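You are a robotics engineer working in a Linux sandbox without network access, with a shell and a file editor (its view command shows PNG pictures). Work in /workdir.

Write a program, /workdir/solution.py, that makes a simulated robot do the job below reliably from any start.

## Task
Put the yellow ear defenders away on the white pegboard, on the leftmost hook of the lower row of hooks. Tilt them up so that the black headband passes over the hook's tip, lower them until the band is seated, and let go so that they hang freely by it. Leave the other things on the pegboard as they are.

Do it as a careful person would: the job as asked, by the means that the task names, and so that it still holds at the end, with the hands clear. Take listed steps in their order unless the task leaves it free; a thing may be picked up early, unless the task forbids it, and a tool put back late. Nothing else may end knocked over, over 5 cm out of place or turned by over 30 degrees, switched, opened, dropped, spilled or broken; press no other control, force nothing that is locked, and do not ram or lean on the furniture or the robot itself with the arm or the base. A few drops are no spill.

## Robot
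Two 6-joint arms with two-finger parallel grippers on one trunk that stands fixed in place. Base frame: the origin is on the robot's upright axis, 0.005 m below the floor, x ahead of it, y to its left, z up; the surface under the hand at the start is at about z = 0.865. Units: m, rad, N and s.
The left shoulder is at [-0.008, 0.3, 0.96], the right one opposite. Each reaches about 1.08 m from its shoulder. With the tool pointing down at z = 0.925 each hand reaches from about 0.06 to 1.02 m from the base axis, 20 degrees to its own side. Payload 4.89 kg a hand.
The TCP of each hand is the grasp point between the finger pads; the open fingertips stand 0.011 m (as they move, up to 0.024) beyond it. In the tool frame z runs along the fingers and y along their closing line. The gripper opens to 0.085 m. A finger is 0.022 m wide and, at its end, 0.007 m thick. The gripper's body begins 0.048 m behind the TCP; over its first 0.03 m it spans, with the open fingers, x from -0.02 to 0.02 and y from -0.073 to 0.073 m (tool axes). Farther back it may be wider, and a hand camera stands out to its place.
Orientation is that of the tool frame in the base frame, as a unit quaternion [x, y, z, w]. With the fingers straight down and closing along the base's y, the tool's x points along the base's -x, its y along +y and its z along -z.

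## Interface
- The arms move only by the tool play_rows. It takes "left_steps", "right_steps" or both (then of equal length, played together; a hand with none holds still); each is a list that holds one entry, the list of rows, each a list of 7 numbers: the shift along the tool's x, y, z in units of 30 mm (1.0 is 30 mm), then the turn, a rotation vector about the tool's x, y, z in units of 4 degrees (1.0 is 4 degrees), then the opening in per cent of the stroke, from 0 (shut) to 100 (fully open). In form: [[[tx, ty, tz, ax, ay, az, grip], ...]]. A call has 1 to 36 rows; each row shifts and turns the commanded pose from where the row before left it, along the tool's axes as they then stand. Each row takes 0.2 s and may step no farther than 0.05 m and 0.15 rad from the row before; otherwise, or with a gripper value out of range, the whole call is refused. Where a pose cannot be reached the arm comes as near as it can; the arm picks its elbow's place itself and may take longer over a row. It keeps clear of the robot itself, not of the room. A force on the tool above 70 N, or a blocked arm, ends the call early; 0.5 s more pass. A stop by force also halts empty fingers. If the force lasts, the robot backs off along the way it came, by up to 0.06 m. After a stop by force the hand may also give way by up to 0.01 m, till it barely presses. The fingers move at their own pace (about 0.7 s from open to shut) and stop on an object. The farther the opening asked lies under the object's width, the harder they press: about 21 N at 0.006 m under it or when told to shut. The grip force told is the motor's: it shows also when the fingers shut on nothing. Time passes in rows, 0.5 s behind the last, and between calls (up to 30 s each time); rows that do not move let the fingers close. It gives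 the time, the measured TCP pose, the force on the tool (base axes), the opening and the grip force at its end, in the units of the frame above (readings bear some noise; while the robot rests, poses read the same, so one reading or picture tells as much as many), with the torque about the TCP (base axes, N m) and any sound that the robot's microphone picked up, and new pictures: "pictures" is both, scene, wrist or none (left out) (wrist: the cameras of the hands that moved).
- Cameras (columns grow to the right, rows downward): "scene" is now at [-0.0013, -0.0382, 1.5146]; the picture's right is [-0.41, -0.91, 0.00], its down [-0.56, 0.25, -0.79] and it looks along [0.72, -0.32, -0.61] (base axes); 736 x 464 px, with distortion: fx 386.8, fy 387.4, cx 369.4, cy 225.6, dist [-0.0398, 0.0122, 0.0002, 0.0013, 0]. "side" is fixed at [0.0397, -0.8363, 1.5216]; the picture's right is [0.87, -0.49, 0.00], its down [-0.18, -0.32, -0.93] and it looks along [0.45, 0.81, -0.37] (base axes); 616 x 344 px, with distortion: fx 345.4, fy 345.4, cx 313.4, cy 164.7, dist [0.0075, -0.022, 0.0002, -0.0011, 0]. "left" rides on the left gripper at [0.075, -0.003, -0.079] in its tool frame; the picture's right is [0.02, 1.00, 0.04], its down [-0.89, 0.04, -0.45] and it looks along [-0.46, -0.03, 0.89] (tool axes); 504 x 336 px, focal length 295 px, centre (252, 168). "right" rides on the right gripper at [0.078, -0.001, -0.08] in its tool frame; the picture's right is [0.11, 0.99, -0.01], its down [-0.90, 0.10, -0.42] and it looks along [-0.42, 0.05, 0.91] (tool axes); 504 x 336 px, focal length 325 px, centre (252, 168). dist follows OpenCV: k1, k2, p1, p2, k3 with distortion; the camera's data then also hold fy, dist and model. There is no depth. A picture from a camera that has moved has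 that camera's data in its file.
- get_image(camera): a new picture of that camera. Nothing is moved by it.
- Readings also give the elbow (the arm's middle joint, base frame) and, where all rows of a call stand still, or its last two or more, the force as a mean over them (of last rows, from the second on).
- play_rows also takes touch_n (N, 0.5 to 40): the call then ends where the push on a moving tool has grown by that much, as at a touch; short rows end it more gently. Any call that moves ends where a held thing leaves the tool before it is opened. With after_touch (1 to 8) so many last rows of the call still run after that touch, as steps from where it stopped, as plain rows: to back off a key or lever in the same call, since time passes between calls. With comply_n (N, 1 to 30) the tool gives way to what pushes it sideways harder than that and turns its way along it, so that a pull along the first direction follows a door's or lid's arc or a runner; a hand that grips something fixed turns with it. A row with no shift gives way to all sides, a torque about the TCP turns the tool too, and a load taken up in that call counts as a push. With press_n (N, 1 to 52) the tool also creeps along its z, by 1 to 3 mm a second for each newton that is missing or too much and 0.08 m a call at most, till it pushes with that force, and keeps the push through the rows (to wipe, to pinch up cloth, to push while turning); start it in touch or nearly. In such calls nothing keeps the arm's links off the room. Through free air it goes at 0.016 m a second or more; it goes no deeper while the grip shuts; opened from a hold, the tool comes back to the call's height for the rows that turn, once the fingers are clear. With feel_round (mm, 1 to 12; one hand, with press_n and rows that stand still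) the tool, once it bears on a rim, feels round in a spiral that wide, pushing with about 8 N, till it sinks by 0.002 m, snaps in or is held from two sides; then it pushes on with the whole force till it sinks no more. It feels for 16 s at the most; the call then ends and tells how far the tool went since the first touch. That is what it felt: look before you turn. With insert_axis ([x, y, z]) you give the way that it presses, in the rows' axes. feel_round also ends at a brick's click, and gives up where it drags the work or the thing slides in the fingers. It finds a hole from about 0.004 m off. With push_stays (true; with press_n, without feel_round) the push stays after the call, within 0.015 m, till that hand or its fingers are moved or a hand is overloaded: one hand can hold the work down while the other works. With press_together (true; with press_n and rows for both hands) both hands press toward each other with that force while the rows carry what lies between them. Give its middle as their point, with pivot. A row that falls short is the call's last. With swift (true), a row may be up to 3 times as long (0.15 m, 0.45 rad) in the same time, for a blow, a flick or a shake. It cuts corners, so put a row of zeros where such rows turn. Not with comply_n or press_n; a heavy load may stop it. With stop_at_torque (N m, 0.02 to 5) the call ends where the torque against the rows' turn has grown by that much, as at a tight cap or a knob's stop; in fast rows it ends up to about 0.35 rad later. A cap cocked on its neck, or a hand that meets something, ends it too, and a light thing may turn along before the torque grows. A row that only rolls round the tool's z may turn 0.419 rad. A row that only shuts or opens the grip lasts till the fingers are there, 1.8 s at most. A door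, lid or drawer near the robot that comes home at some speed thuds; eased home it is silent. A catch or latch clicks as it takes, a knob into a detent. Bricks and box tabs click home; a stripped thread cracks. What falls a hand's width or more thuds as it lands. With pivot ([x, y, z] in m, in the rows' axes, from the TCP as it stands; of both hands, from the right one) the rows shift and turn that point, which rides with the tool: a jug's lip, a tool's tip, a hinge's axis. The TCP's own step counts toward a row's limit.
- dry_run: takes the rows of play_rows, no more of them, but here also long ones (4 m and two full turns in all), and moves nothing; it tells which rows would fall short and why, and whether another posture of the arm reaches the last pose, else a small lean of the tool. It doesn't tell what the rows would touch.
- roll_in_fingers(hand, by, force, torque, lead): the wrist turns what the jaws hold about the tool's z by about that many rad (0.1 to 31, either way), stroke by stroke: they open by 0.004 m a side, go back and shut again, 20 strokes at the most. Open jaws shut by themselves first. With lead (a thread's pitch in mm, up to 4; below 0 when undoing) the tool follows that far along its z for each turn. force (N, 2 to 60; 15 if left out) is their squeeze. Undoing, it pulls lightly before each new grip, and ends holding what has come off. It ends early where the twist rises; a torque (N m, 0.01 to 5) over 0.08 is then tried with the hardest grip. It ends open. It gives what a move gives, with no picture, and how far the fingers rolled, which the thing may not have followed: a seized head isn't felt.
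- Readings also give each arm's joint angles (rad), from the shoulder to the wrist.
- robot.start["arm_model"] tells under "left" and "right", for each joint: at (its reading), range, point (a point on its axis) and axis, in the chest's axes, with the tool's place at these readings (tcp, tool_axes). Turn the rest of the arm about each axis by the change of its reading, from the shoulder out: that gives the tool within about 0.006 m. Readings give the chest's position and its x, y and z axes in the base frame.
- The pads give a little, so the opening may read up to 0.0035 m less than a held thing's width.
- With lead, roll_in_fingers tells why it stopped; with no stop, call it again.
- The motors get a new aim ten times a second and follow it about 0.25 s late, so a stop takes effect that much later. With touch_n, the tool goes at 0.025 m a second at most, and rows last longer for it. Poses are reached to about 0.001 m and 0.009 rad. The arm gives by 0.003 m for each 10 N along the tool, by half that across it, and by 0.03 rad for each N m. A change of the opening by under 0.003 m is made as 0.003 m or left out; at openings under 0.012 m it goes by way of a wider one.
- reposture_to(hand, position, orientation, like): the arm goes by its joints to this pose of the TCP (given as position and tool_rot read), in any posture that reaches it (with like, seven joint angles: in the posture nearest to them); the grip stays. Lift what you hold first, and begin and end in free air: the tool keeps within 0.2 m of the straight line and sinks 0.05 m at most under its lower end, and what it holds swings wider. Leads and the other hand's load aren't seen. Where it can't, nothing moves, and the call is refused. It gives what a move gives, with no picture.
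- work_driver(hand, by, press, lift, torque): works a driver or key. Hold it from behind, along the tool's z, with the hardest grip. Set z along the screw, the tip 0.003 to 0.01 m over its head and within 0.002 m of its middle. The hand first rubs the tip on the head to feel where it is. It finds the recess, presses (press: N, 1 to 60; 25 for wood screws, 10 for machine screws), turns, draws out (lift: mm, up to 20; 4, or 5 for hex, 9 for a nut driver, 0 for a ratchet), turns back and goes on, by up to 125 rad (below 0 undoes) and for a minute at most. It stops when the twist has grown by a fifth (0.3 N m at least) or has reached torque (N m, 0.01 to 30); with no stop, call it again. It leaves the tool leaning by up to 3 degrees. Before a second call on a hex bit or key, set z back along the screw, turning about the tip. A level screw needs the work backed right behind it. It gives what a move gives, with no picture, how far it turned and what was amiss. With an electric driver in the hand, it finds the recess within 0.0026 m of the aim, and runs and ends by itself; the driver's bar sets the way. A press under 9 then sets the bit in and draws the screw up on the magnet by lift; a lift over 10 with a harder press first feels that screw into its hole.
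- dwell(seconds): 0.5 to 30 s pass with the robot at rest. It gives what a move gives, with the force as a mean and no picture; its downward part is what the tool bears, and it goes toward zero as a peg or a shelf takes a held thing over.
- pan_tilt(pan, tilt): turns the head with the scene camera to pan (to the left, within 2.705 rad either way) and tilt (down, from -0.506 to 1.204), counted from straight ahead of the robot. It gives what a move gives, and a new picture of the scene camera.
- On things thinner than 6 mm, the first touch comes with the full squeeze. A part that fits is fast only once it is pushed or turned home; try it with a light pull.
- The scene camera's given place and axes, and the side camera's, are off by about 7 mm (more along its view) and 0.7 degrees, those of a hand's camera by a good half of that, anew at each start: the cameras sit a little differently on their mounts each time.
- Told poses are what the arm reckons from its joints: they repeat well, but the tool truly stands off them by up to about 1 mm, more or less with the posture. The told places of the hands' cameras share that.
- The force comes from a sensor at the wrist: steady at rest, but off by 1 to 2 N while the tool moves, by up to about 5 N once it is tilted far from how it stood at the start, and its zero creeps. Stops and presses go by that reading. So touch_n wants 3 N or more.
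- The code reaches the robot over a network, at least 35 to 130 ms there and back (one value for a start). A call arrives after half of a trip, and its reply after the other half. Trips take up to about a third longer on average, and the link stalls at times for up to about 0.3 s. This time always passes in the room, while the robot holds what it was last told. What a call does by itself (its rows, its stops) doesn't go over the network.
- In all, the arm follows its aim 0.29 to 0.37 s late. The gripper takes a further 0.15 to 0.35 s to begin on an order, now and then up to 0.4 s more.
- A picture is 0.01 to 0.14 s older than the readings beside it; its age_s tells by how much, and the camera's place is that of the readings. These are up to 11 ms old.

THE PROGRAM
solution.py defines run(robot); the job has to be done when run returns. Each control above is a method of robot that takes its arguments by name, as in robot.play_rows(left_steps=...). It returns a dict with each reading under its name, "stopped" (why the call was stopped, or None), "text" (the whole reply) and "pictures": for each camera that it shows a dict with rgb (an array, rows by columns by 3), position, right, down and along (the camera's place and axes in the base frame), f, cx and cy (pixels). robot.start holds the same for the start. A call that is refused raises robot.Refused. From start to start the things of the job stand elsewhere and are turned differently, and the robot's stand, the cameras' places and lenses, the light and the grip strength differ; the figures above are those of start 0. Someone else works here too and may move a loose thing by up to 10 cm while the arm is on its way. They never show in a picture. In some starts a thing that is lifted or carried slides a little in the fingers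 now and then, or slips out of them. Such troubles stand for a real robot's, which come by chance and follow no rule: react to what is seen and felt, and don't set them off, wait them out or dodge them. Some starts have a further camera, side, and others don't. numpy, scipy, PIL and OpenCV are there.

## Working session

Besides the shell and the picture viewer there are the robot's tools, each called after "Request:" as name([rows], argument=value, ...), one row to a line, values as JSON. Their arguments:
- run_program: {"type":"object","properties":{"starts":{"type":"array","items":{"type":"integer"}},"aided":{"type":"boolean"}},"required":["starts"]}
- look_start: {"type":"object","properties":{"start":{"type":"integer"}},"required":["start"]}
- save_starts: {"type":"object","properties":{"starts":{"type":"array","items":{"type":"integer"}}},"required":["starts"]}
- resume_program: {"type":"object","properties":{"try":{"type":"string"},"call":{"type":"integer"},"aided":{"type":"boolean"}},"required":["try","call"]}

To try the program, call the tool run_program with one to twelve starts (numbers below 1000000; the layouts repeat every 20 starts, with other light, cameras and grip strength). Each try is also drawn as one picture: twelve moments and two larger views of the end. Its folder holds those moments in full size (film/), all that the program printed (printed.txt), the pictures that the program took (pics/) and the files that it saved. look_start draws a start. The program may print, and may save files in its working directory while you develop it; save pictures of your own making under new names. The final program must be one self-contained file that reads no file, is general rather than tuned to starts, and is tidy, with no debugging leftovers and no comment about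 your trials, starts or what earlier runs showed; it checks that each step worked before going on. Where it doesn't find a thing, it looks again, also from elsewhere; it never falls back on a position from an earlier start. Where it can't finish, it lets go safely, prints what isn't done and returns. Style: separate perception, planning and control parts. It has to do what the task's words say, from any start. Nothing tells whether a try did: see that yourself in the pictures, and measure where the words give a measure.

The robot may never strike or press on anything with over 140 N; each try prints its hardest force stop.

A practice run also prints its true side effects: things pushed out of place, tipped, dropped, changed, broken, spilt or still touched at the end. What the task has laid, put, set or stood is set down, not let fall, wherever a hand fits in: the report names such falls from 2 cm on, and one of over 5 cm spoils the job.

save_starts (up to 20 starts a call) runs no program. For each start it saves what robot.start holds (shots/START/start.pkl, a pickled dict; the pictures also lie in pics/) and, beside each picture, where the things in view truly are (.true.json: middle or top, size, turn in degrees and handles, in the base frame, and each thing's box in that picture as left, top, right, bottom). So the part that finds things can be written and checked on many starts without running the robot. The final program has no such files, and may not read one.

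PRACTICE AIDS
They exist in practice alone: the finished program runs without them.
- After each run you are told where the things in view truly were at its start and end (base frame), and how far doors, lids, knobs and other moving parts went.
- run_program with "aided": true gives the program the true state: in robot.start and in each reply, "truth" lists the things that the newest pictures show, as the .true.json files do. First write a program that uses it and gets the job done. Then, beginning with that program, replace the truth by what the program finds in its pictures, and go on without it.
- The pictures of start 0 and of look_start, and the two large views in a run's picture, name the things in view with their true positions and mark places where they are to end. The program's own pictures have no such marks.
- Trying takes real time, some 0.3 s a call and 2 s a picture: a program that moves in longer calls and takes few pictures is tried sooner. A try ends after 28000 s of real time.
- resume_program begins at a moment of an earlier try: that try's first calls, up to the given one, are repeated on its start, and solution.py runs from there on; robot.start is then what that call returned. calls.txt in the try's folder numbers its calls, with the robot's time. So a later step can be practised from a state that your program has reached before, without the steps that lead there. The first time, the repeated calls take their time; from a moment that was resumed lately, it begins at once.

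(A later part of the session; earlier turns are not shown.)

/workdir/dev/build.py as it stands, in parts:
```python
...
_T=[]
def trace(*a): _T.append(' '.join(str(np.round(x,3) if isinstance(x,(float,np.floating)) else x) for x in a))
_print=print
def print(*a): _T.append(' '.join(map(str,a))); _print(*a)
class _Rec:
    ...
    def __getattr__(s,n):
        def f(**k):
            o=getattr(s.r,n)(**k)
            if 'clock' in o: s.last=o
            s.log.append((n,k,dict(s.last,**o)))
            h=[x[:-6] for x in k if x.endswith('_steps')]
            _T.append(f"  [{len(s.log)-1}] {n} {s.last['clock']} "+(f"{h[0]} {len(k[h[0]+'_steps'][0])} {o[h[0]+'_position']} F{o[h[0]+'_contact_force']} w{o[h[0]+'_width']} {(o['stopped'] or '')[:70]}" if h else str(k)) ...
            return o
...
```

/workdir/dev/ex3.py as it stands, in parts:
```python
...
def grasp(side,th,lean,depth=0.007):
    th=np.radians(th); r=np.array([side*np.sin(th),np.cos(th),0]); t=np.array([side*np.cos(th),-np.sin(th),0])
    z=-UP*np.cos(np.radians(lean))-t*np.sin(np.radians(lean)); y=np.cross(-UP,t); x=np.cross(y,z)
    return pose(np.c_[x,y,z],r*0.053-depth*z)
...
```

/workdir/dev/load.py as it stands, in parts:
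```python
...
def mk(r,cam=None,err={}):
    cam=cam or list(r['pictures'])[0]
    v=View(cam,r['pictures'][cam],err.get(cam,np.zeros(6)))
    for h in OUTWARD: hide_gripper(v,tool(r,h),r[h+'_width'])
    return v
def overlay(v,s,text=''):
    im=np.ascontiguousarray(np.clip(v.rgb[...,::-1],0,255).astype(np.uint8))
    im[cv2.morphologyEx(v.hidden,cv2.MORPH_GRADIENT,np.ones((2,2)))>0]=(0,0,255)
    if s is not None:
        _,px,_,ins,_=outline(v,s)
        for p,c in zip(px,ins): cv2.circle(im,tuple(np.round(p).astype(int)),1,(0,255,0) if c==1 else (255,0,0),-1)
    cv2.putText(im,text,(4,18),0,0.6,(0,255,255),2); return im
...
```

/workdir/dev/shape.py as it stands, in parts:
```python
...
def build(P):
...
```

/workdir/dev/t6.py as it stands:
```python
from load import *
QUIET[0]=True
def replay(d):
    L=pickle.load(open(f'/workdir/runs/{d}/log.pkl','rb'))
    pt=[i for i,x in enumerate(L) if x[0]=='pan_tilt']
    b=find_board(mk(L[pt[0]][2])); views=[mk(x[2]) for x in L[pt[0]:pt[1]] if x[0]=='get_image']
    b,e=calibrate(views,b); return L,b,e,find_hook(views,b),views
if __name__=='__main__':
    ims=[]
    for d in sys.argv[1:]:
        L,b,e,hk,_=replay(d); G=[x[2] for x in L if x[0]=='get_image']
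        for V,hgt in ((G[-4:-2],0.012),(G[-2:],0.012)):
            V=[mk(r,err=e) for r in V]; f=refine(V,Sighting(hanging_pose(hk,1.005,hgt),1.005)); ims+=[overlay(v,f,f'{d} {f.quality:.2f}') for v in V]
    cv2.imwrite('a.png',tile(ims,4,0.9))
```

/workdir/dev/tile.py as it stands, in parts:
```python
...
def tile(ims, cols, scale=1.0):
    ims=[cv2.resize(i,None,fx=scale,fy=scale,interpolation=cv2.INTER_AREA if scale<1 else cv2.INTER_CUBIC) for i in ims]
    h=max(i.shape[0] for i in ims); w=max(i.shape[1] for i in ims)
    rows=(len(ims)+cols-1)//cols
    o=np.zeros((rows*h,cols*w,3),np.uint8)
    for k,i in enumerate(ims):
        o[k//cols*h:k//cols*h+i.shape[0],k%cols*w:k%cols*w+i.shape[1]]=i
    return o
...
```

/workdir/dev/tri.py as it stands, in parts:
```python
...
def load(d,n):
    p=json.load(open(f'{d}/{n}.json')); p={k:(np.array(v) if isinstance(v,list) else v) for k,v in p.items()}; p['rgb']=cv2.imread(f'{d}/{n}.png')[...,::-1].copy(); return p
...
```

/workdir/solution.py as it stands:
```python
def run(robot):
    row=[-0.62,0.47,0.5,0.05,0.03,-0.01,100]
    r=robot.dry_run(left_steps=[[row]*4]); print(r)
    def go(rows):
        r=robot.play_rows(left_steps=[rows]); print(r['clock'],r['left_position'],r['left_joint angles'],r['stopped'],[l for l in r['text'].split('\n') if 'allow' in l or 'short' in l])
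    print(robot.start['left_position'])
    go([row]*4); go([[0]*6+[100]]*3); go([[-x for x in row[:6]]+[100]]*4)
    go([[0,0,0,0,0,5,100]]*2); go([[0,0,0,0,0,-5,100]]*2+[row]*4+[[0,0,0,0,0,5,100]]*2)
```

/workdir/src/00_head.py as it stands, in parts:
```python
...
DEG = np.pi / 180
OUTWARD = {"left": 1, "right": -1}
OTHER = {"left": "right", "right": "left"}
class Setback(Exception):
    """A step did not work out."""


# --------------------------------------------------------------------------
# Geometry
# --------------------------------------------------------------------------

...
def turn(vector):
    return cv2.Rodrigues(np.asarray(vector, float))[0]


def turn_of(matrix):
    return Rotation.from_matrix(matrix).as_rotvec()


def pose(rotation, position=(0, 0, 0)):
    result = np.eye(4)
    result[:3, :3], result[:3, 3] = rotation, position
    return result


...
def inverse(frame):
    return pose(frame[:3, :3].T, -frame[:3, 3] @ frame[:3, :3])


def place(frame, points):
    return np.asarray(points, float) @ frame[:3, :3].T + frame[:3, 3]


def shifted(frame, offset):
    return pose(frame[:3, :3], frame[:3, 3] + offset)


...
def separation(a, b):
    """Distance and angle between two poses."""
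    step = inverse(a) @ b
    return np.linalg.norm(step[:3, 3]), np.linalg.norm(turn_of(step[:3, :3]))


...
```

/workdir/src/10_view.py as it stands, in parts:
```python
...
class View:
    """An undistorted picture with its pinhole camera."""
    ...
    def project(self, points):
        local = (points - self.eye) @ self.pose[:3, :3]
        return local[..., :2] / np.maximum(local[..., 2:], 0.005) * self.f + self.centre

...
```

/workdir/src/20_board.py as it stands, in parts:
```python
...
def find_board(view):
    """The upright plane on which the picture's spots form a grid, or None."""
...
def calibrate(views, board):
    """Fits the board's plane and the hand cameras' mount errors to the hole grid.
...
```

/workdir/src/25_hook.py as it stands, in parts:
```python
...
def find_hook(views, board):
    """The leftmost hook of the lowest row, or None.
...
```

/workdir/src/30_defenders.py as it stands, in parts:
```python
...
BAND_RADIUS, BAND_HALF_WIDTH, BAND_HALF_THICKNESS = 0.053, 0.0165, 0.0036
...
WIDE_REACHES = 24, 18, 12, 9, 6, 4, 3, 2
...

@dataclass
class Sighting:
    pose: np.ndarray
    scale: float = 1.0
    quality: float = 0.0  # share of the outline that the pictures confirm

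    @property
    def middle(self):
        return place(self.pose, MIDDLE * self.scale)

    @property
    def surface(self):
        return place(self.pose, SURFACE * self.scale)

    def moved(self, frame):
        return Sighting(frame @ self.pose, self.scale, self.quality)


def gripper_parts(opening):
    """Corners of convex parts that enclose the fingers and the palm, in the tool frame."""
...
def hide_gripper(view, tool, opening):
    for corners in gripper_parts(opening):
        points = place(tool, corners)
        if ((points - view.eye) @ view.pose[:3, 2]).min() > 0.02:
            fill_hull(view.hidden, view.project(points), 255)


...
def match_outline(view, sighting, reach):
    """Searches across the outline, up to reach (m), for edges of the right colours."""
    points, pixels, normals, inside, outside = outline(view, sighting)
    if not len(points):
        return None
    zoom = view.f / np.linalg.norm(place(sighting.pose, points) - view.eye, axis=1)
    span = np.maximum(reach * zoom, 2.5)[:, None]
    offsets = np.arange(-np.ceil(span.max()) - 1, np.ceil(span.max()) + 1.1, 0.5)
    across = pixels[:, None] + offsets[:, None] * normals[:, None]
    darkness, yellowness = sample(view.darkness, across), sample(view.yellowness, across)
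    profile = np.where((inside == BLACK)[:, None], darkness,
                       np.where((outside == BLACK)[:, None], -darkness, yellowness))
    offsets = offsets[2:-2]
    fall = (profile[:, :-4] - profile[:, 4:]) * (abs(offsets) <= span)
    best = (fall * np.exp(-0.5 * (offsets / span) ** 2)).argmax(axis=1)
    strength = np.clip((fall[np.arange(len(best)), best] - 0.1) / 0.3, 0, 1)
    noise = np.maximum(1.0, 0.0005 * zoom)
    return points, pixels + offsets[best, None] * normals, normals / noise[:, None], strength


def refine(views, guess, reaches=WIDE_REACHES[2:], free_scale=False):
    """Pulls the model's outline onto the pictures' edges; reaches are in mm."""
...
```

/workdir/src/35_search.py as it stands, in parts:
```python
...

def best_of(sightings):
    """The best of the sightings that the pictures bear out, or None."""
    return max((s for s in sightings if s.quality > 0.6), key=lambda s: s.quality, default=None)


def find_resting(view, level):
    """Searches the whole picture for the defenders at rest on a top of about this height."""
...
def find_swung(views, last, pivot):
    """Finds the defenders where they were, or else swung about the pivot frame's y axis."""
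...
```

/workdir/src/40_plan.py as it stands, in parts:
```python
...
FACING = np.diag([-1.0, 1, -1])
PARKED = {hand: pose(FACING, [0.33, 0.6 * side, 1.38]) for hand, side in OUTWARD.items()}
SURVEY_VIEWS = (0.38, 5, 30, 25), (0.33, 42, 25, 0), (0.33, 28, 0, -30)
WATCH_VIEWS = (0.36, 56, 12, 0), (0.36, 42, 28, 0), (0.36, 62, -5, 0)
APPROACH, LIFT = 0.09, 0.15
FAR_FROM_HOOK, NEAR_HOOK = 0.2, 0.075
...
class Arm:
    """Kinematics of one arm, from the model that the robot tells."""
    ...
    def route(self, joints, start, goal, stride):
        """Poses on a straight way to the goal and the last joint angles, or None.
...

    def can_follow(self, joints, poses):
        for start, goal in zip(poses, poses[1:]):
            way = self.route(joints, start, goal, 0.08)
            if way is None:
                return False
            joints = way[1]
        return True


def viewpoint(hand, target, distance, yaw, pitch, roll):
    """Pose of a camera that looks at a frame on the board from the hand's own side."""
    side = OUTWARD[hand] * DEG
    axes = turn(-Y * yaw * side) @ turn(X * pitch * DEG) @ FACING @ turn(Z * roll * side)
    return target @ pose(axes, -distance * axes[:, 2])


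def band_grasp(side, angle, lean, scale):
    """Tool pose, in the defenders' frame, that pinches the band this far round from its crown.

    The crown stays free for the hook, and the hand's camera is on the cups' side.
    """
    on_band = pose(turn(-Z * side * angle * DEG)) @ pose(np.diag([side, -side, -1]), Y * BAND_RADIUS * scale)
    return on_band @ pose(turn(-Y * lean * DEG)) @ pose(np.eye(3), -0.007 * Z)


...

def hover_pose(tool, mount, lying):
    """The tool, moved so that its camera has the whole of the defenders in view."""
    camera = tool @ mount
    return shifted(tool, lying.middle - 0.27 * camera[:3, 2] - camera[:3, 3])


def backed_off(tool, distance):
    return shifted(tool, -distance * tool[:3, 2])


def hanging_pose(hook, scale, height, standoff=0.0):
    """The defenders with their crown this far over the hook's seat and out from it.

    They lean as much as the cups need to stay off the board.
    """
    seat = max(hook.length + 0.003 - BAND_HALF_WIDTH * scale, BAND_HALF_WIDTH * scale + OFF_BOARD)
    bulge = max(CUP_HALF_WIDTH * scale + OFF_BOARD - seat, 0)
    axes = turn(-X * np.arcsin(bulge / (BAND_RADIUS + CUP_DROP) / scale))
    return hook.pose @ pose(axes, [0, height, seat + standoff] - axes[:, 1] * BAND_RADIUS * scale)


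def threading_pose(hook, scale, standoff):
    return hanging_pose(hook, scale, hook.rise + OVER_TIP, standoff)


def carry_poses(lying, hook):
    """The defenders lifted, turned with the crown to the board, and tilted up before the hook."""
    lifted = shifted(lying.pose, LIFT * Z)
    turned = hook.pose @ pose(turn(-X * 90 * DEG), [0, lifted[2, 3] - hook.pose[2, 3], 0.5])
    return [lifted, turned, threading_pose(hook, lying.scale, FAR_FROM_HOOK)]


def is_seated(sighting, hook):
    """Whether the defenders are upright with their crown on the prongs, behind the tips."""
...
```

View /workdir/dev/a.png

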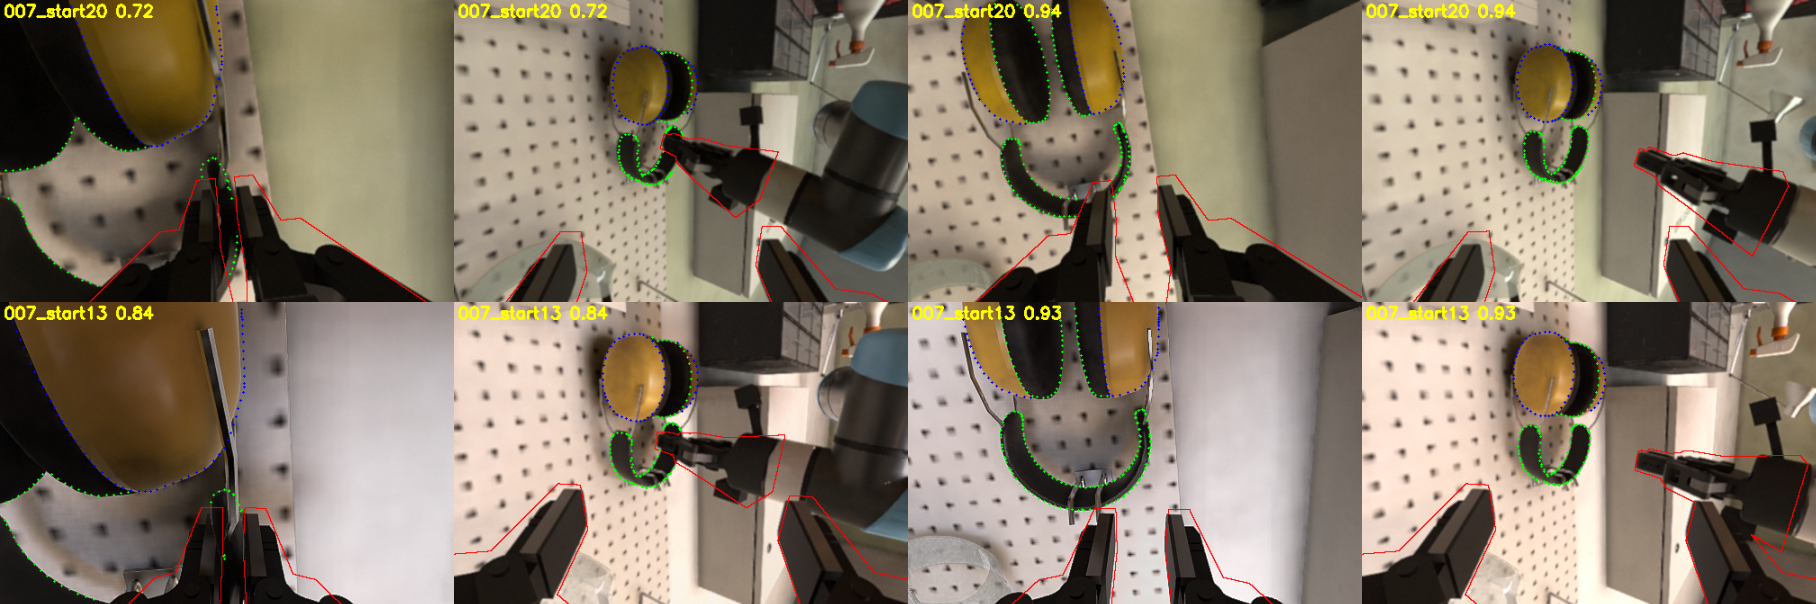

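```bash
cd /workdir && python - <<'EOF'
def sub(f,a,b):
    s=open(f).read(); assert a in s,(f,a); open(f,'w').write(s.replace(a,b))
sub('src/00_head.py','''    """A step did not work out."""
''','''    """A step did not work out."""


class Mishap(Setback):
    """The defenders were moved or slipped away; the plan itself may be sound."""
''')
sub('src/30_defenders.py','0.0005 * zoom','0.0007 * zoom')
sub('src/40_plan.py','0.09, 0.15','0.09, 0.12')
sub('src/40_plan.py','hook.length + 0.003','hook.length + 0.002')
s=open('src/40_plan.py').read()
a=s.index("    def can_follow"); b=s.index("def viewpoint")
s=s[:a]+'''    def steps(self, joints, start, goals, stride):
        """Shifts and turns of the tool, in its own axes, that lead through the goals, or None."""
        poses = [start]
        for goal in goals:
            way = self.route(joints, poses[-1], goal, stride)
            if way is None:
                return None
            poses, joints = poses + way[0], way[1]
        changes = (inverse(a) @ b for a, b in zip(poses, poses[1:]))
        return [np.r_[change[:3, 3], turn_of(change[:3, :3])] for change in changes]


'''+s[b:]
open('src/40_plan.py','w').write(s)
EOF
cat > src/50_control.py <<'EOF'
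# --------------------------------------------------------------------------
# Control
# --------------------------------------------------------------------------

BRISK, LOADED, GENTLE, SLOW, CREEP = 0.045, 0.03, 0.01, 0.003, 0.00125  # m per row
SHUT, LOOSE, AJAR, WIDE = 0, 28, 40, 100  # per cent of the jaws' stroke
ROW_UNITS = np.repeat([0.03, 4 * DEG], 3)
MAX_ROWS = 36


class Rig:
    """The robot's moves and cameras, with its latest readings."""

    def __init__(self, robot):
        self.robot = robot
        self.readings = robot.start
        self.arms = {hand: Arm(robot.start, hand) for hand in OUTWARD}
        self.openings = dict.fromkeys(OUTWARD, WIDE)
        self.mount_errors = {}
        self.mounts = {hand: inverse(self.tool(hand)) @ self.view(hand, robot.start).pose
                       for hand in OUTWARD}

    def tool(self, hand):
        rotation = Rotation.from_quat(self.readings[f"{hand}_tool_rot"])
        return pose(rotation.as_matrix(), self.readings[f"{hand}_position"])

    def width(self, hand):
        return self.readings[f"{hand}_width"]

    def holds(self, hand):
        return self.openings[hand] == SHUT and self.width(hand) > 0.002

    def view(self, camera, reply=None):
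        """The camera's picture from the reply, or else a new one."""
        if not reply or camera not in reply["pictures"]:
            reply = self.robot.get_image(camera=camera)
        view = View(camera, reply["pictures"][camera], self.mount_errors.get(camera, np.zeros(6)))
        for hand in OUTWARD:
            hide_gripper(view, self.tool(hand), self.width(hand))
        return view

    def look(self, pan, tilt):
        self.readings = self.robot.pan_tilt(pan=pan, tilt=tilt)
        return self.view("scene", self.readings)

    def wait(self, seconds):
        self.readings = self.robot.dwell(seconds=seconds)

    def rows(self, hand, goals, stride):
        """Rows that lead through the goals; none if the joints do not allow it."""
        arm = self.arms[hand]
        joints = np.array(self.readings[f"{hand}_joint angles"])[arm.used]
        steps = arm.steps(joints, self.tool(hand), goals, stride) or []
        return [[*(step / ROW_UNITS).tolist(), self.openings[hand]] for step in steps]

    def can_follow(self, hand, goals):
        """Whether the way through the goals is in reach and clear of the robot itself."""
        rows = self.rows(hand, goals, 0.11)[:MAX_ROWS]
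        try:
            return bool(rows) and "would fall short" not in self.robot.dry_run(**{f"{hand}_steps": [rows]})["text"]
        except self.robot.Refused:  # too long a way for a dry run; the moves check themselves
            trace("dry run refused")  # DEV
            return True

    def play(self, hand, rows, **options):
        """Plays the rows; tells whether a touch ended them."""
        was_holding = self.holds(hand)
        for first in range(0, len(rows), MAX_ROWS):
            try:
                self.readings = self.robot.play_rows(
                    **{f"{hand}_steps": [rows[first:first + MAX_ROWS]]}, **options)
            except self.robot.Refused as refusal:
                raise Setback(f"a move was refused: {refusal}") from refusal
            stop = self.readings["stopped"] or ""
            if "left the tool" in stop or was_holding and not self.holds(hand):
                raise Mishap("the ear defenders slipped out of the fingers")
            if "as much as was asked" in stop:
                return True
            if stop:
                raise Setback(stop)
        return False

    def set_jaws(self, hand, opening):
        self.openings[hand] = opening
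        self.play(hand, [[0, 0, 0, 0, 0, 0, opening]] * 3)

    def is_at(self, hand, goal):
        distance, angle = separation(self.tool(hand), goal)
        return distance < 0.006 and angle < 3 * DEG

    def move(self, hand, goal, stride=BRISK, **options):
        """Takes the tool straight to the goal; tells whether a touch ended the move."""
        for _ in range(2):
            if self.play(hand, self.rows(hand, [goal], stride), **options):
                return True
            if self.is_at(hand, goal):
                return False
            trace("short", hand, *separation(self.tool(hand), goal))  # DEV
        raise Setback(f"the {hand} hand cannot reach {np.round(goal[:3, 3], 2).tolist()}")

    def visit(self, hand, goal):
        """Takes an empty hand to the goal if the arm can; tells whether it is there."""
        if not self.is_at(hand, goal) and self.can_follow(hand, [goal]):
            self.move(hand, goal)
        if not self.is_at(hand, goal): trace("no visit", hand, goal[:3, 3] * 1000)  # DEV
        return self.is_at(hand, goal)

    def aim(self, hand, camera):
        return self.visit(hand, camera @ inverse(self.mounts[hand]))

    def park(self, hand):
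        goal, self.openings[hand] = PARKED[hand], WIDE
        if not self.visit(hand, goal):
            self.readings = self.robot.reposture_to(
                hand=hand, position=goal[:3, 3].tolist(), like=self.robot.start[f"{hand}_joint angles"],
                orientation=Rotation.from_matrix(goal[:3, :3]).as_quat().tolist())


EOF
cat > src/60_job.py <<'EOF'
# --------------------------------------------------------------------------
# The job
# --------------------------------------------------------------------------

BENCH_LEVEL = 0.865  # only seeds the search; heights come from the pictures
ATTEMPTS = 10


def survey(rig, target):
    """Pictures of a place on the board from all round, by both hands."""
    views = []
    for hand in OUTWARD:
        views += [rig.view(hand) for where in SURVEY_VIEWS
                  if rig.aim(hand, viewpoint(hand, target, *where))]
        rig.park(hand)
    return views


def locate_hook(rig):
    """Finds the hook, and calibrates the hand cameras on the pegboard on the way."""
    for pan, tilt, height in ((0, 0.2, 0.5), (0.15, 0.1, 0.42), (-0.15, 0.1, 0.55),
                              (0.5, 0.2, 0.35), (-0.5, 0.2, 0.5)):
        board = find_board(rig.look(pan, tilt))
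        if board is None:
            continue
        rig.mount_errors = {}
        views = survey(rig, board.pose @ pose(np.eye(3), [0.095, height * board.size[1], 0]))
        try:
            board, rig.mount_errors = calibrate(views, board)
        except Setback as setback:
            print(f"Looking again: {setback}.")
            continue
        hook = find_hook(views, board)
        if hook:
            return hook
    raise Setback("the hook was not found")


def bench_views(rig):
    """Pictures of the bench: by the head in several directions, then by the hands."""
    for pan, tilt in (0, 0.85), (0.5, 0.9), (-0.5, 0.9), (0, 1.15):
        yield rig.look(pan, tilt)
    for x in 0.35, 0.65:
        for hand, side in OUTWARD.items():
            if rig.visit(hand, pose(FACING, [x, 0.15 * side, BENCH_LEVEL + 0.4])):
                view = rig.view(hand)
                rig.park(hand)
                yield view


def locate_defenders(rig):
    for view in bench_views(rig):
        lying = find_resting(view, BENCH_LEVEL)
        if lying:
            trace("found", lying.middle * 1000, lying.quality)  # DEV
            return lying
    raise Setback("the ear defenders were not found")


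class Attempt:
    """One go, with one grasp, at taking the defenders from where they lie to the hook."""

    def __init__(self, rig, hook, lying, grasp):
        self.rig, self.hook, self.lying, self.grasp = rig, hook, lying, grasp
        self.hand = grasp.hand
        self.held = lying.moved(inverse(self.grasp_pose))  # in the tool's frame
        self.setback = None

    @property
    def grasp_pose(self):
        return self.grasp.tool_pose(self.lying)

    def is_in_reach(self):
        tool = self.grasp_pose
        carried = [*carry_poses(self.lying, self.hook), threading_pose(self.hook, self.lying.scale, -0.01)]
        return self.rig.can_follow(self.hand, [
            hover_pose(tool, self.rig.mounts[self.hand], self.lying), backed_off(tool, APPROACH), tool,
            *(goal @ inverse(self.held.pose) for goal in carried)])

    def is_at_hook(self):
        return separation(self.rig.tool(self.hand), self.hook.pose)[0] < 0.16

    def bring(self, goal, stride, **options):
        """Moves the hand so that the defenders come to the goal."""
        return self.rig.move(self.hand, goal @ inverse(self.held.pose), stride, **options)

    def confirm_lying(self, leeway):
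        """A new picture by the hand, which has to show the defenders about where they were."""
        view = self.rig.view(self.hand)
        fits = refine([view], self.lying), refine([view], self.lying, WIDE_REACHES)
        seen = best_of(fit for fit in fits if np.linalg.norm(fit.middle - self.lying.middle) < leeway)
        trace("confirm", seen and (round(seen.quality, 2), (seen.middle - self.lying.middle) * 1000))  # DEV
        if not seen:
            raise Mishap("the ear defenders are not where they were seen")
        return view, seen

    def watch(self, expected):
        """The defenders near the hook as both hands' cameras see them, or None."""
        rig, watcher = self.rig, OTHER[self.hand]
        target = self.hook.pose @ pose(np.eye(3), [0, -0.03, 0.09])
        for where in WATCH_VIEWS:
            if rig.aim(watcher, viewpoint(watcher, target, *where)):
                seen = find_swung([rig.view(self.hand), rig.view(watcher)], expected, rig.tool(self.hand))
                if seen:
                    return seen
        return None

    def measure_hold(self):
        """Sees how the defenders sit in the fingers now."""
        seen = self.watch(self.held.moved(self.rig.tool(self.hand)))
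        if not seen:
            raise Mishap("the ear defenders are not seen in the hand")
        before = self.held.pose  # DEV
        self.held = seen.moved(inverse(self.rig.tool(self.hand)))
        trace("hold", seen.quality, (inverse(before) @ self.held.pose)[:3, 3] * 1000, turn_of((inverse(before) @ self.held.pose)[:3, :3]) / DEG)  # DEV
        if -self.held.pose[2, 2] < np.cos(45 * DEG):
            raise Mishap("the ear defenders have swung too far in the fingers")
        return seen

    def pick_up(self):
        rig, hand = self.rig, self.hand
        rig.move(hand, hover_pose(self.grasp_pose, rig.mounts[hand], self.lying))
        far_view, self.lying = self.confirm_lying(0.05)
        rig.openings[hand] = AJAR
        rig.move(hand, backed_off(self.grasp_pose, APPROACH), LOADED)
        near_view, _ = self.confirm_lying(0.008)
        self.lying = refine([far_view, near_view], self.lying, free_scale=True)
        trace("lying", self.lying.middle * 1000, self.lying.scale, self.lying.quality)  # DEV
        if rig.move(hand, self.grasp_pose, touch_n=6):
            raise Setback("the fingers met something on their way to the band")
        _v = rig.view(hand); _s = refine([_v], self.lying); trace("atgrasp", _s.quality, (_s.middle - self.lying.middle) * 1000)  # DEV
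        rig.set_jaws(hand, SHUT)
        if not 0.005 < rig.width(hand) < 0.018:
            rig.set_jaws(hand, AJAR)
            raise Setback("the fingers did not shut on the band")
        self.held = self.lying.moved(inverse(rig.tool(hand)))

    def tilt_up(self):
        for goal in carry_poses(self.lying, self.hook):
            self.bring(goal, LOADED)
        self.measure_hold()

    def advance(self, standoff):
        """Brings the band, higher than the hook's tip, to this distance from the seat."""
        goal = threading_pose(self.hook, self.held.scale, standoff)
        for _ in range(4):
            self.bring(goal, LOADED, touch_n=5)
            distance, angle = separation(self.measure_hold().pose, goal)
            if distance < 0.004 and angle < 3 * DEG:
                return
        raise Setback("the band does not pass over the hook")

    def seat(self):
        """Lowers the band until the hook is felt and seen to bear it."""
        for _ in range(3):
            touched = self.bring(hanging_pose(self.hook, self.held.scale, 0), CREEP, touch_n=3)
            if is_seated(self.measure_hold(), self.hook) and touched:
                return
        raise Setback("the band does not seat on the hook")

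    def let_go(self):
        """Opens the fingers a little and draws them off the band, across it."""
        rig, hand = self.rig, self.hand
        rig.set_jaws(hand, max(LOOSE, rig.openings[hand]))
        away = (rig.tool(hand) @ self.held.pose)[:3, 2]
        rig.move(hand, shifted(rig.tool(hand), 0.05 * away), GENTLE)
        rig.visit(hand, shifted(rig.tool(hand), 0.08 * away))

    def lay_back(self):
        """Returns the defenders to the bench by the way they came."""
        rig, hand = self.rig, self.hand
        _, turned, tilted = carry_poses(self.lying, self.hook)
        if self.is_at_hook():
            now = rig.tool(hand) @ self.held.pose
            raised = shifted(now, Z * (tilted[2, 3] - now[2, 3]))
            for goal in raised, pose(now[:3, :3], tilted[:3, 3]):
                if self.bring(goal, GENTLE, touch_n=10):
                    raise Setback("the ear defenders are caught on the hook")
        turned_tool = self.grasp.tool_pose(Sighting(turned, self.lying.scale))
        if rig.tool(hand)[2, 3] > turned_tool[2, 3] + 0.03:
            rig.move(hand, turned_tool, LOADED)
        # The hand makes up for half of a swing in the fingers; more would bring it onto the bench.
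        swing = turn_of((inverse(self.grasp_pose) @ self.lying.pose @ inverse(self.held.pose))[:3, :3])
        rig.move(hand, shifted(self.grasp_pose @ pose(turn(swing / 2)), LIFT * Z), LOADED)

    def set_down(self):
        """Lowers the defenders until something bears them."""
        tool = self.rig.tool(self.hand)
        self.rig.move(self.hand, shifted(tool, Z * (self.grasp_pose[2, 3] - tool[2, 3])), SLOW, touch_n=4)

    def carry_out(self, *steps):
        try:
            for step in steps:
                step()
        except Setback as setback:
            print(f"Setback: {setback}.")
            self.setback = setback
            self.rig.wait(1.5)

    def run(self):
        """Tells whether the defenders hang on the hook; either way the hand ends empty."""
        trace("plan", self.grasp)  # DEV
        self.carry_out(self.pick_up, self.tilt_up, self.thread, self.seat)
        for step in self.lay_back, self.set_down:
            if self.setback and self.rig.holds(self.hand):
                self.carry_out(step)
        at_hook = self.is_at_hook()
        self.carry_out(self.let_go)
        if not at_hook:
            return False
        self.rig.wait(1.5)
        seen = self.watch(Sighting(hanging_pose(self.hook, self.held.scale, 0.01), self.held.scale))
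        return bool(seen) and is_seated(seen, self.hook)


def put_away(rig):
    for hand in OUTWARD:
        rig.park(hand)
    hook = locate_hook(rig)
    trace("hook top", place(hook.pose, [0, 0.0042, 0.0338]) * 1000)  # DEV
    grasps = list(GRASPS)
    for _ in range(ATTEMPTS):
        lying = locate_defenders(rig)
        attempts = (Attempt(rig, hook, lying, grasp) for grasp in grasps)
        attempt = next(filter(Attempt.is_in_reach, attempts), None)
        if attempt is None:
            raise Setback("no arm can take them from where they lie to the hook")
        hangs = attempt.run()
        for hand in attempt.hand, OTHER[attempt.hand]:
            rig.park(hand)
        if hangs:
            return
        if not isinstance(attempt.setback, Mishap):
            grasps.sort(key=lambda grasp: grasp == attempt.grasp)
    raise Setback("every attempt failed")


def run(robot):
    try:
        put_away(Rig(robot))
        print("Done: the ear defenders hang by their band on the hook.")
    except (Setback, robot.Refused) as reason:
        print(f"Not done: the ear defenders are not put away, because {reason}.")
EOF
python - <<'EOF'
def sub(f,a,b):
    s=open(f).read(); assert a in s,(f,a); open(f,'w').write(s.replace(a,b))
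s=open('src/40_plan.py').read()
a=s.index("def band_grasp"); b=s.index("def hover_pose")
s=s[:a]+'''@dataclass
class Grasp:
    """A pinch of the band's side that leaves the crown free, with the camera toward the cups."""
    hand: str
    side: int
    angle: float  # round the band from its crown
    lean: float   # of the hand toward the cups

    def tool_pose(self, sighting):
        on_band = (sighting.pose @ pose(turn(-Z * self.side * self.angle))
                   @ pose(np.diag([self.side, -self.side, -1]), Y * BAND_RADIUS * sighting.scale))
        return backed_off(on_band @ pose(turn(-Y * self.lean)), 0.007)


GRASPS = [Grasp(hand, side, angle * DEG, lean * DEG) for angle, lean in ((85, 0), (70, 0), (55, 20))
          for hand, side in (("left", -1), ("right", 1), ("left", 1), ("right", -1))]


'''+s[b:]
open('src/40_plan.py','w').write(s)
s=open('src/60_job.py').read()
a=s.index("    def advance"); b=s.index("    def seat")
s=s[:a]+'''    def thread(self):
        """Lines the band up before the hook, then passes it over the tip."""
        for standoff in NEAR_HOOK, 0.0:
            goal = threading_pose(self.hook, self.held.scale, standoff)
            for _ in range(4):
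                self.bring(goal, LOADED, touch_n=5)
                distance, angle = separation(self.measure_hold().pose, goal)
                if distance < 0.004 and angle < 3 * DEG:
                    break
            else:
                raise Setback("the band does not pass over the hook")

'''+s[b:]
open('src/60_job.py','w').write(s)
EOF
python dev/build.py && python -c "import solution"
```

```text
(no output)
```

Request:
run_program(starts=[14], aided=true)

```text
start 14: the program crashed; ended at 0 s after 1 calls; force stops 0; side effects: none; picture: runs/009_start14/film.png
truly, at the start (base frame, m): ear defenders middle [0.358, -0.31, 0.896], turned 18.0 degrees; bottom left pegboard hook top [0.939, -0.036, 1.316], turned -94.0 degrees
truly, at the end (base frame, m): ear defenders middle [0.358, -0.31, 0.896], turned 18.0 degrees; bottom left pegboard hook top [0.939, -0.036, 1.316], turned -94.0 degrees
Traceback (most recent call last):
  File "solution.py", line 1109, in run
    try: _run(r)
         ~~~~^^^
  File "solution.py", line 1083, in run
    put_away(Rig(robot))
    ~~~~~~~~^^^^^^^^^^^^
  File "solution.py", line 1061, in put_away
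    rig.park(hand)
    ~~~~~~~~^^^^^^
  File "solution.py", line 836, in park
    if not self.visit(hand, goal):
           ~~~~~~~~~~^^^^^^^^^^^^
  File "solution.py", line 826, in visit
    if not self.is_at(hand, goal) and self.can_follow(hand, [goal]):
                                      ~~~~~~~~~~~~~~~^^^^^^^^^^^^^^
  File "solution.py", line 783, in can_follow
    return bool(rows) and "would fall short" not in self.robot.dry_run(**{f"{hand}_steps": [rows]})["text"]
                                                    ~~~~~~~~~~~~~~~~~~^^^^^^^^^^^^^^^^^^^^^^^^^^^^^
  File "solution.py", line 1102, in f
    _T.append(f"  [{len(s.log)-1}] {n} {s.last['clock']} "+(f"{h[0]} {len(k[h[0]+'_steps'][0])} {o[h[0]+'_position']} F{o[h[0]+'_contact_force']} w{o[h[0]+'_width']} {(o['stopped'] or '')[:70]}" if h else str(k)))
                                                                                                 ~^^^^^^^^^^^^^^^^^^
KeyError: 'left_position'
```

```bash
cd /workdir && python - <<'EOF'
s=open('dev/build.py').read()
s=s.replace("            h=[x[:-6]","            if n=='dry_run': _T.append(f\"  [{len(s.log)-1}] dry {len(list(k.values())[0][0])} {o['text'][:140]}\"); return o\n            h=[x[:-6]")
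open('dev/build.py','w').write(s)
EOF
python dev/build.py && python -c "import solution"
```

```text
(no output)
```

Request:
run_program(starts=[14], aided=true)

```text
start 14: the program ran to its end; ended at 104 s after 64 calls; force stops 0; side effects: none; picture: runs/010_start14/film.png
truly, at the start (base frame, m): ear defenders middle [0.358, -0.31, 0.896], turned 18.0 degrees; bottom left pegboard hook top [0.939, -0.036, 1.316], turned -94.0 degrees
truly, at the end (base frame, m): ear defenders middle [0.927, -0.033, 1.232], turned -94.0 degrees; bottom left pegboard hook top [0.939, -0.036, 1.316], turned -94.0 degrees
truly, parts that move: parts scale tare button slides from 0 (shut) to 2 (open) mm: -0 at the start, -0 to -0 on the way, -0 at the end; top right small parts cabinet drawer slides from 0 (shut) to 125 (open) mm: 0 at the start, 0 to 0 on the way, 0 at the end; second right small parts cabinet drawer slides from 0 (shut) to 125 (open) mm: 0 at the start, 0 to 0 on the way, 0 at the end; first aid cabinet door turns from 0 (shut) to 105 (open) degrees: 0 at the start, 0 to 0 on the way, 0 at the end; top middle small parts cabinet drawer slides from 0 (shut) to 125 (open) mm: 0 at the start, 0 to 0 on the way, 0 at the end; third right small parts cabinet drawer slides from 0 (shut) to 125 (open) mm: 0 at the start, 0 to 0 on the way, 0 at the end; second middle small parts cabinet drawer slides from 0 (shut) to 125 (open) mm: 0 at the start, 0 to 0 on the way, 0 at the end; bottom right small parts cabinet drawer slides from 0 (shut) to 125 (open) mm: 0 at the start, 0 to 0 on the way, 0 at the end
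Done: the ear defenders hang by their band on the hook.
```

```bash
cd /workdir && grep -E "dry|^[a-z]" runs/010_start14/trace.txt | cut -c1-170 | tail -n 28
```

```text
  [12] dry 3 every row is in reach
  [15] dry 7 every row is in reach
  [17] dry 7 every row is in reach
  [20] dry 3 every row is in reach
  [23] dry 3 every row is in reach
  [26] dry 6 every row is in reach
calibrate 0.144 0.145 25.486 [-0.1  0.   0.1  0.4 -1.2  0.1  0.1  0.  -0.4 -0.7  0.4  0.1 -0.8  0.2 -0.7]
prongs [(88.0, 285.0, 0.5), (76.0, 490.0, 0.46), (67.0, 285.0, 0.34), (255.0, 490.0, 0.26), (333.0, 285.0, 0.16), (214.0, 493.0, 0.14), (321.0, 219.0, 0.11)]
hook 2 8.898 44.0 [ 0. 17. 17.]
hook top [ 938.5  -37.2 1316.2]
found [ 353.8 -314.8  885.4] 0.981
  [29] dry 27 left hand would fall short: row 11, 12, 13, 14, 15 (row 11: the arm would meet the other arm; short by 0.049 m and 0.0 rad; another posture 
  [30] dry 23 every row is in reach
plan Grasp(hand='right', side=1, angle=1.4835298641951802, lean=0.0)
confirm (0.89, array([5.5, 2.6, 3.7]))
confirm (0.69, array([-1.1,  0. , -1.2]))
lying [ 358.5 -312.   888.7] 1.002 0.783
atgrasp 0.852 [-0.   0.4  0.6]
  [41] dry 6 every row is in reach
hold 0.918 [0.5 0.2 1.6] [ 2.2 -0.1 -0.5]
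hold 0.958 [ 0.1  0.4 -0.2] [0.1 0.3 0.1]
hold 0.934 [-0.2  0.   0.2] [ 0.  0. -0.]
hold 0.945 [ 0.1  0.1 -0.1] [-0.1  0.  -0.2]
crown [ 0.9 12.5 30.5] [-8.2  0.3 -0.5] 0.945
  [56] dry 1 every row is in reach
crown [ 2.1 10.8 31.3] [-4.2  0.1 -3.9] 0.899
  [61] dry 7 every row is in reach
  [63] dry 6 every row is in reach
```

```bash
cd /workdir/dev && cat > t7.py <<'EOF'
from t6 import *
ims=[]
for d in sys.argv[1:]:
    L,b,e,hk,_=replay(d); pt=[i for i,x in enumerate(L) if x[0]=='pan_tilt']
    f=find_resting(mk(L[pt[1]][2]),0.865); G=[x[2] for x in L[pt[1]:] if x[0]=='get_image']
    for r in G[:2]:
        v=mk(r,err=e); f=refine([v],f,WIDE_REACHES); im=overlay(v,None,f'{d} {f.quality:.2f}')
        p,edge,n,st=match_outline(v,f,0.002); px=v.project(place(f.pose,p)); m=abs(((px-edge)*n).sum(1))
        for q,mm,s in zip(px,m,st): cv2.circle(im,tuple(np.round(q).astype(int)),1,(255,0,255) if s<0.5 else (0,255,0) if mm<1.5 else (255,255,0),-1)
        ims.append(im)
cv2.imwrite('a.png',tile(ims,2,1.3))
EOF
python t7.py 010_start14 007_start17
```

```text
(no output)
```

View /workdir/dev/a.png

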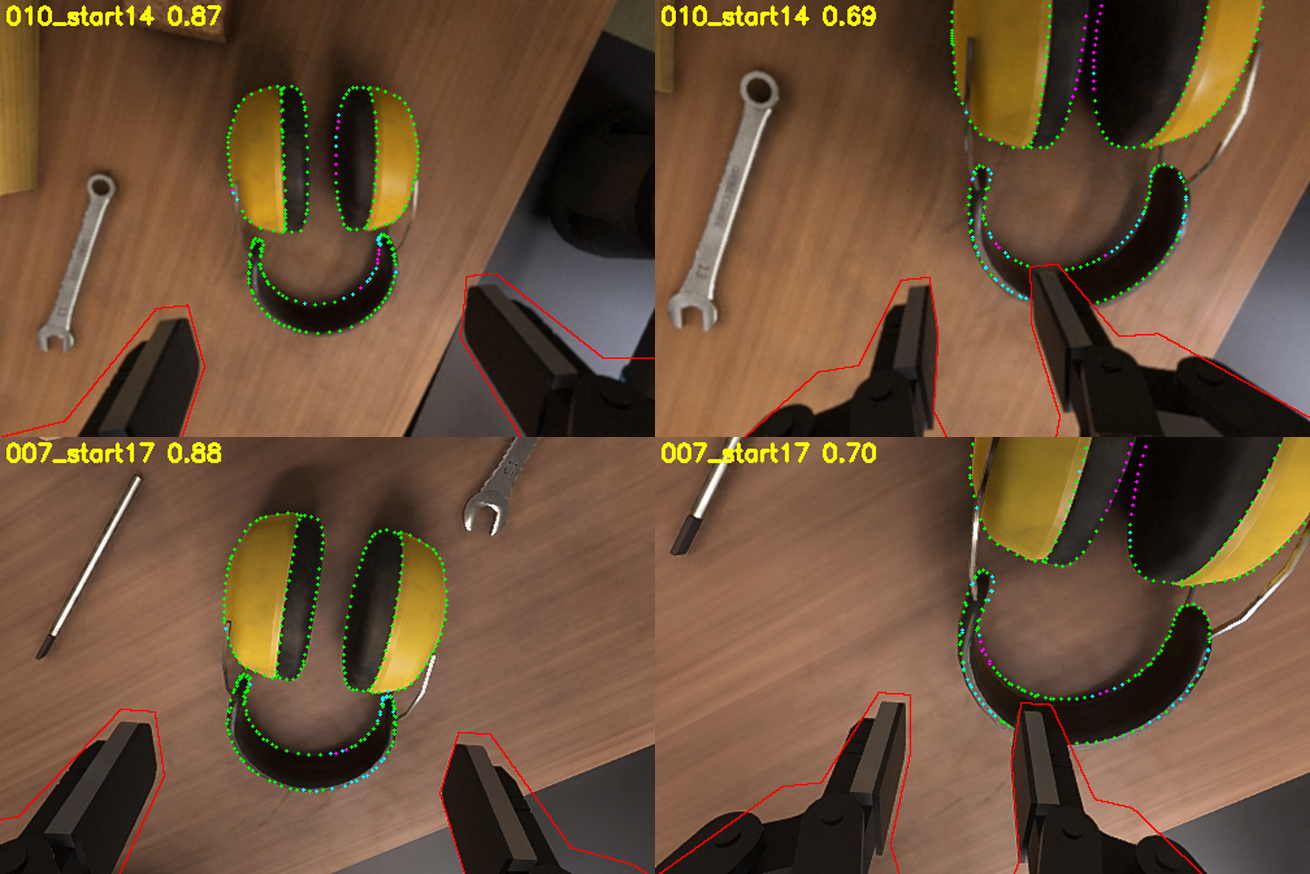

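```bash
cd /workdir/dev && cat > t8.py <<'EOF'
from t6 import *
rng=np.random.default_rng(0); R={'hover0':[],'pre0':[],'at':[]}; T={k:[] for k in R}
for s in (1,2,3,5,6,7):
    L=pickle.load(open(f'../runs/005_start{s}/log.pkl','rb')); b=find_board(mk(L['board']))
    b,e=calibrate([mk(L[f'survey_{h}{i}']) for h in OUTWARD for i in range(3)],b)
    f=find_resting(mk(L['bench']),0.865); V={k:mk(L[k],err=e) for k in R}
    f=refine([V['hover0'],V['pre0']],refine([V['hover0']],f,WIDE_REACHES),free_scale=True)
    for k in R:
        g=refine([V[k]],f); T[k].append((g.quality,np.linalg.norm(g.middle-f.middle)*1000))
        for _ in range(60):
            a=rng.uniform(0,6.3); d=rng.uniform(0.012,0.1)
            w=Sighting(shifted(pose(turn(Z*rng.uniform(-.3,.3))@f.pose[:3,:3],f.pose[:3,3]),d*np.array([np.cos(a),np.sin(a),0])),f.scale)
            for g in refine([V[k]],w),refine([V[k]],w,WIDE_REACHES):
                R[k].append((g.quality,np.linalg.norm(g.middle-w.middle),*separation(g.pose,f.pose)))
for k in R:
    A=np.array(R[k]); bad=(A[:,2]>0.008)|(A[:,3]>0.15)
    print(k,'true',np.array(T[k]).T.round(2).tolist()); print('  wrong fits',bad.sum(),np.sort(A[bad,0])[-6:],'within leeway',np.sort(A[bad&(A[:,1]<(0.05 if k=='hover0' else 0.008)),0])[-6:])
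EOF
python t8.py
```

```text
hover0 true [[0.94, 0.86, 0.92, 0.96, 0.88, 0.84], [0.26, 0.25, 0.88, 0.36, 0.25, 2.39]]
  wrong fits 598 [0.5  0.51 0.53 0.56 0.68 0.82] within leeway [0.46 0.51 0.53 0.56 0.68 0.82]
pre0 true [[0.92, 0.86, 0.88, 0.95, 0.92, 0.86], [0.84, 0.08, 0.45, 0.06, 0.07, 0.45]]
  wrong fits 592 [0.49 0.5  0.51 0.52 0.53 0.61] within leeway [0.36 0.38 0.4  0.43 0.44 0.44]
at true [[0.83, 0.92, 0.76, 0.9, 0.87, 0.88], [1.06, 0.33, 0.61, 0.82, 0.84, 1.45]]
  wrong fits 658 [0.65 0.67 0.67 0.7  0.71 0.74] within leeway [0.32 0.35 0.36 0.36 0.46 0.53]
```

```bash
cd /workdir && cat > dev/sub.py <<'EOF'
def sub(f,a,b):
    f='/workdir/src/'+f; s=open(f).read(); assert s.count(a)==1,(f,a,s.count(a)); open(f,'w').write(s.replace(a,b))
EOF
cd dev && python - <<'EOF'
from sub import sub
sub('35_search.py','def best_of(sightings):','def best_of(sightings, floor=0.6):')
sub('35_search.py','s.quality > 0.6','s.quality > floor')
sub('60_job.py','def confirm_lying(self, leeway):','def confirm_lying(self, leeway=0.008, floor=0.5):')
sub('60_job.py','''        fits = refine([view], self.lying), refine([view], self.lying, WIDE_REACHES)
        seen = best_of(fit for fit in fits if np.linalg.norm(fit.middle - self.lying.middle) < leeway)
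''','''        fits = refine([view], self.lying), refine([view], self.lying, WIDE_REACHES)
        near = [fit for fit in fits if np.linalg.norm(fit.middle - self.lying.middle) < leeway]
        seen = best_of(near, floor)
''')
sub('60_job.py','confirm_lying(0.05)','confirm_lying(leeway=0.05, floor=0.6)')
sub('60_job.py','confirm_lying(0.008)','confirm_lying()')
sub('60_job.py','''        _v = rig.view(hand); _s = refine([_v], self.lying); trace("atgrasp", _s.quality, (_s.middle - self.lying.middle) * 1000)  # DEV
''','''        self.confirm_lying()
''')
EOF
cat > drop.py <<'EOF'

ATTEMPTS=14
_n=[0]; _tilt=Attempt.tilt_up
def _drop(self):
    if _n[0]>=9: return _tilt(self)
    _n[0]+=1; rng=np.random.default_rng(int(abs(self.lying.middle[0])*1e6))
    a,b,c=carry_poses(self.lying,self.hook); self.bring(a,LOADED); t=rng.uniform(0,1)+(0.35 if _n[0]>6 else 0)
    if t>1: self.bring(b,LOADED)
    rows=self.rig.rows(self.hand,[(c if t>1 else b)@inverse(self.held.pose)],LOADED)
    for r in rows[max(int(len(rows)*(t%1))-2,0):]: r[6]=15
    self.rig.openings[self.hand]=15; self.rig.play(self.hand,rows); self.rig.wait(2)
    E=[x for x in self.rig.robot.get_image(camera='scene')['truth'] if 'ear' in x['name']]
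    _print(round(t,2),[(e['centre'],e['tilt']) for e in E],self.grasp.hand[0],self.grasp.side,round(self.grasp.angle/DEG),end=' ')
    raise Mishap('x')
Attempt.tilt_up=_drop
EOF
cd .. && python dev/build.py && cat dev/drop.py >> solution.py
```

```text
(no output)
```

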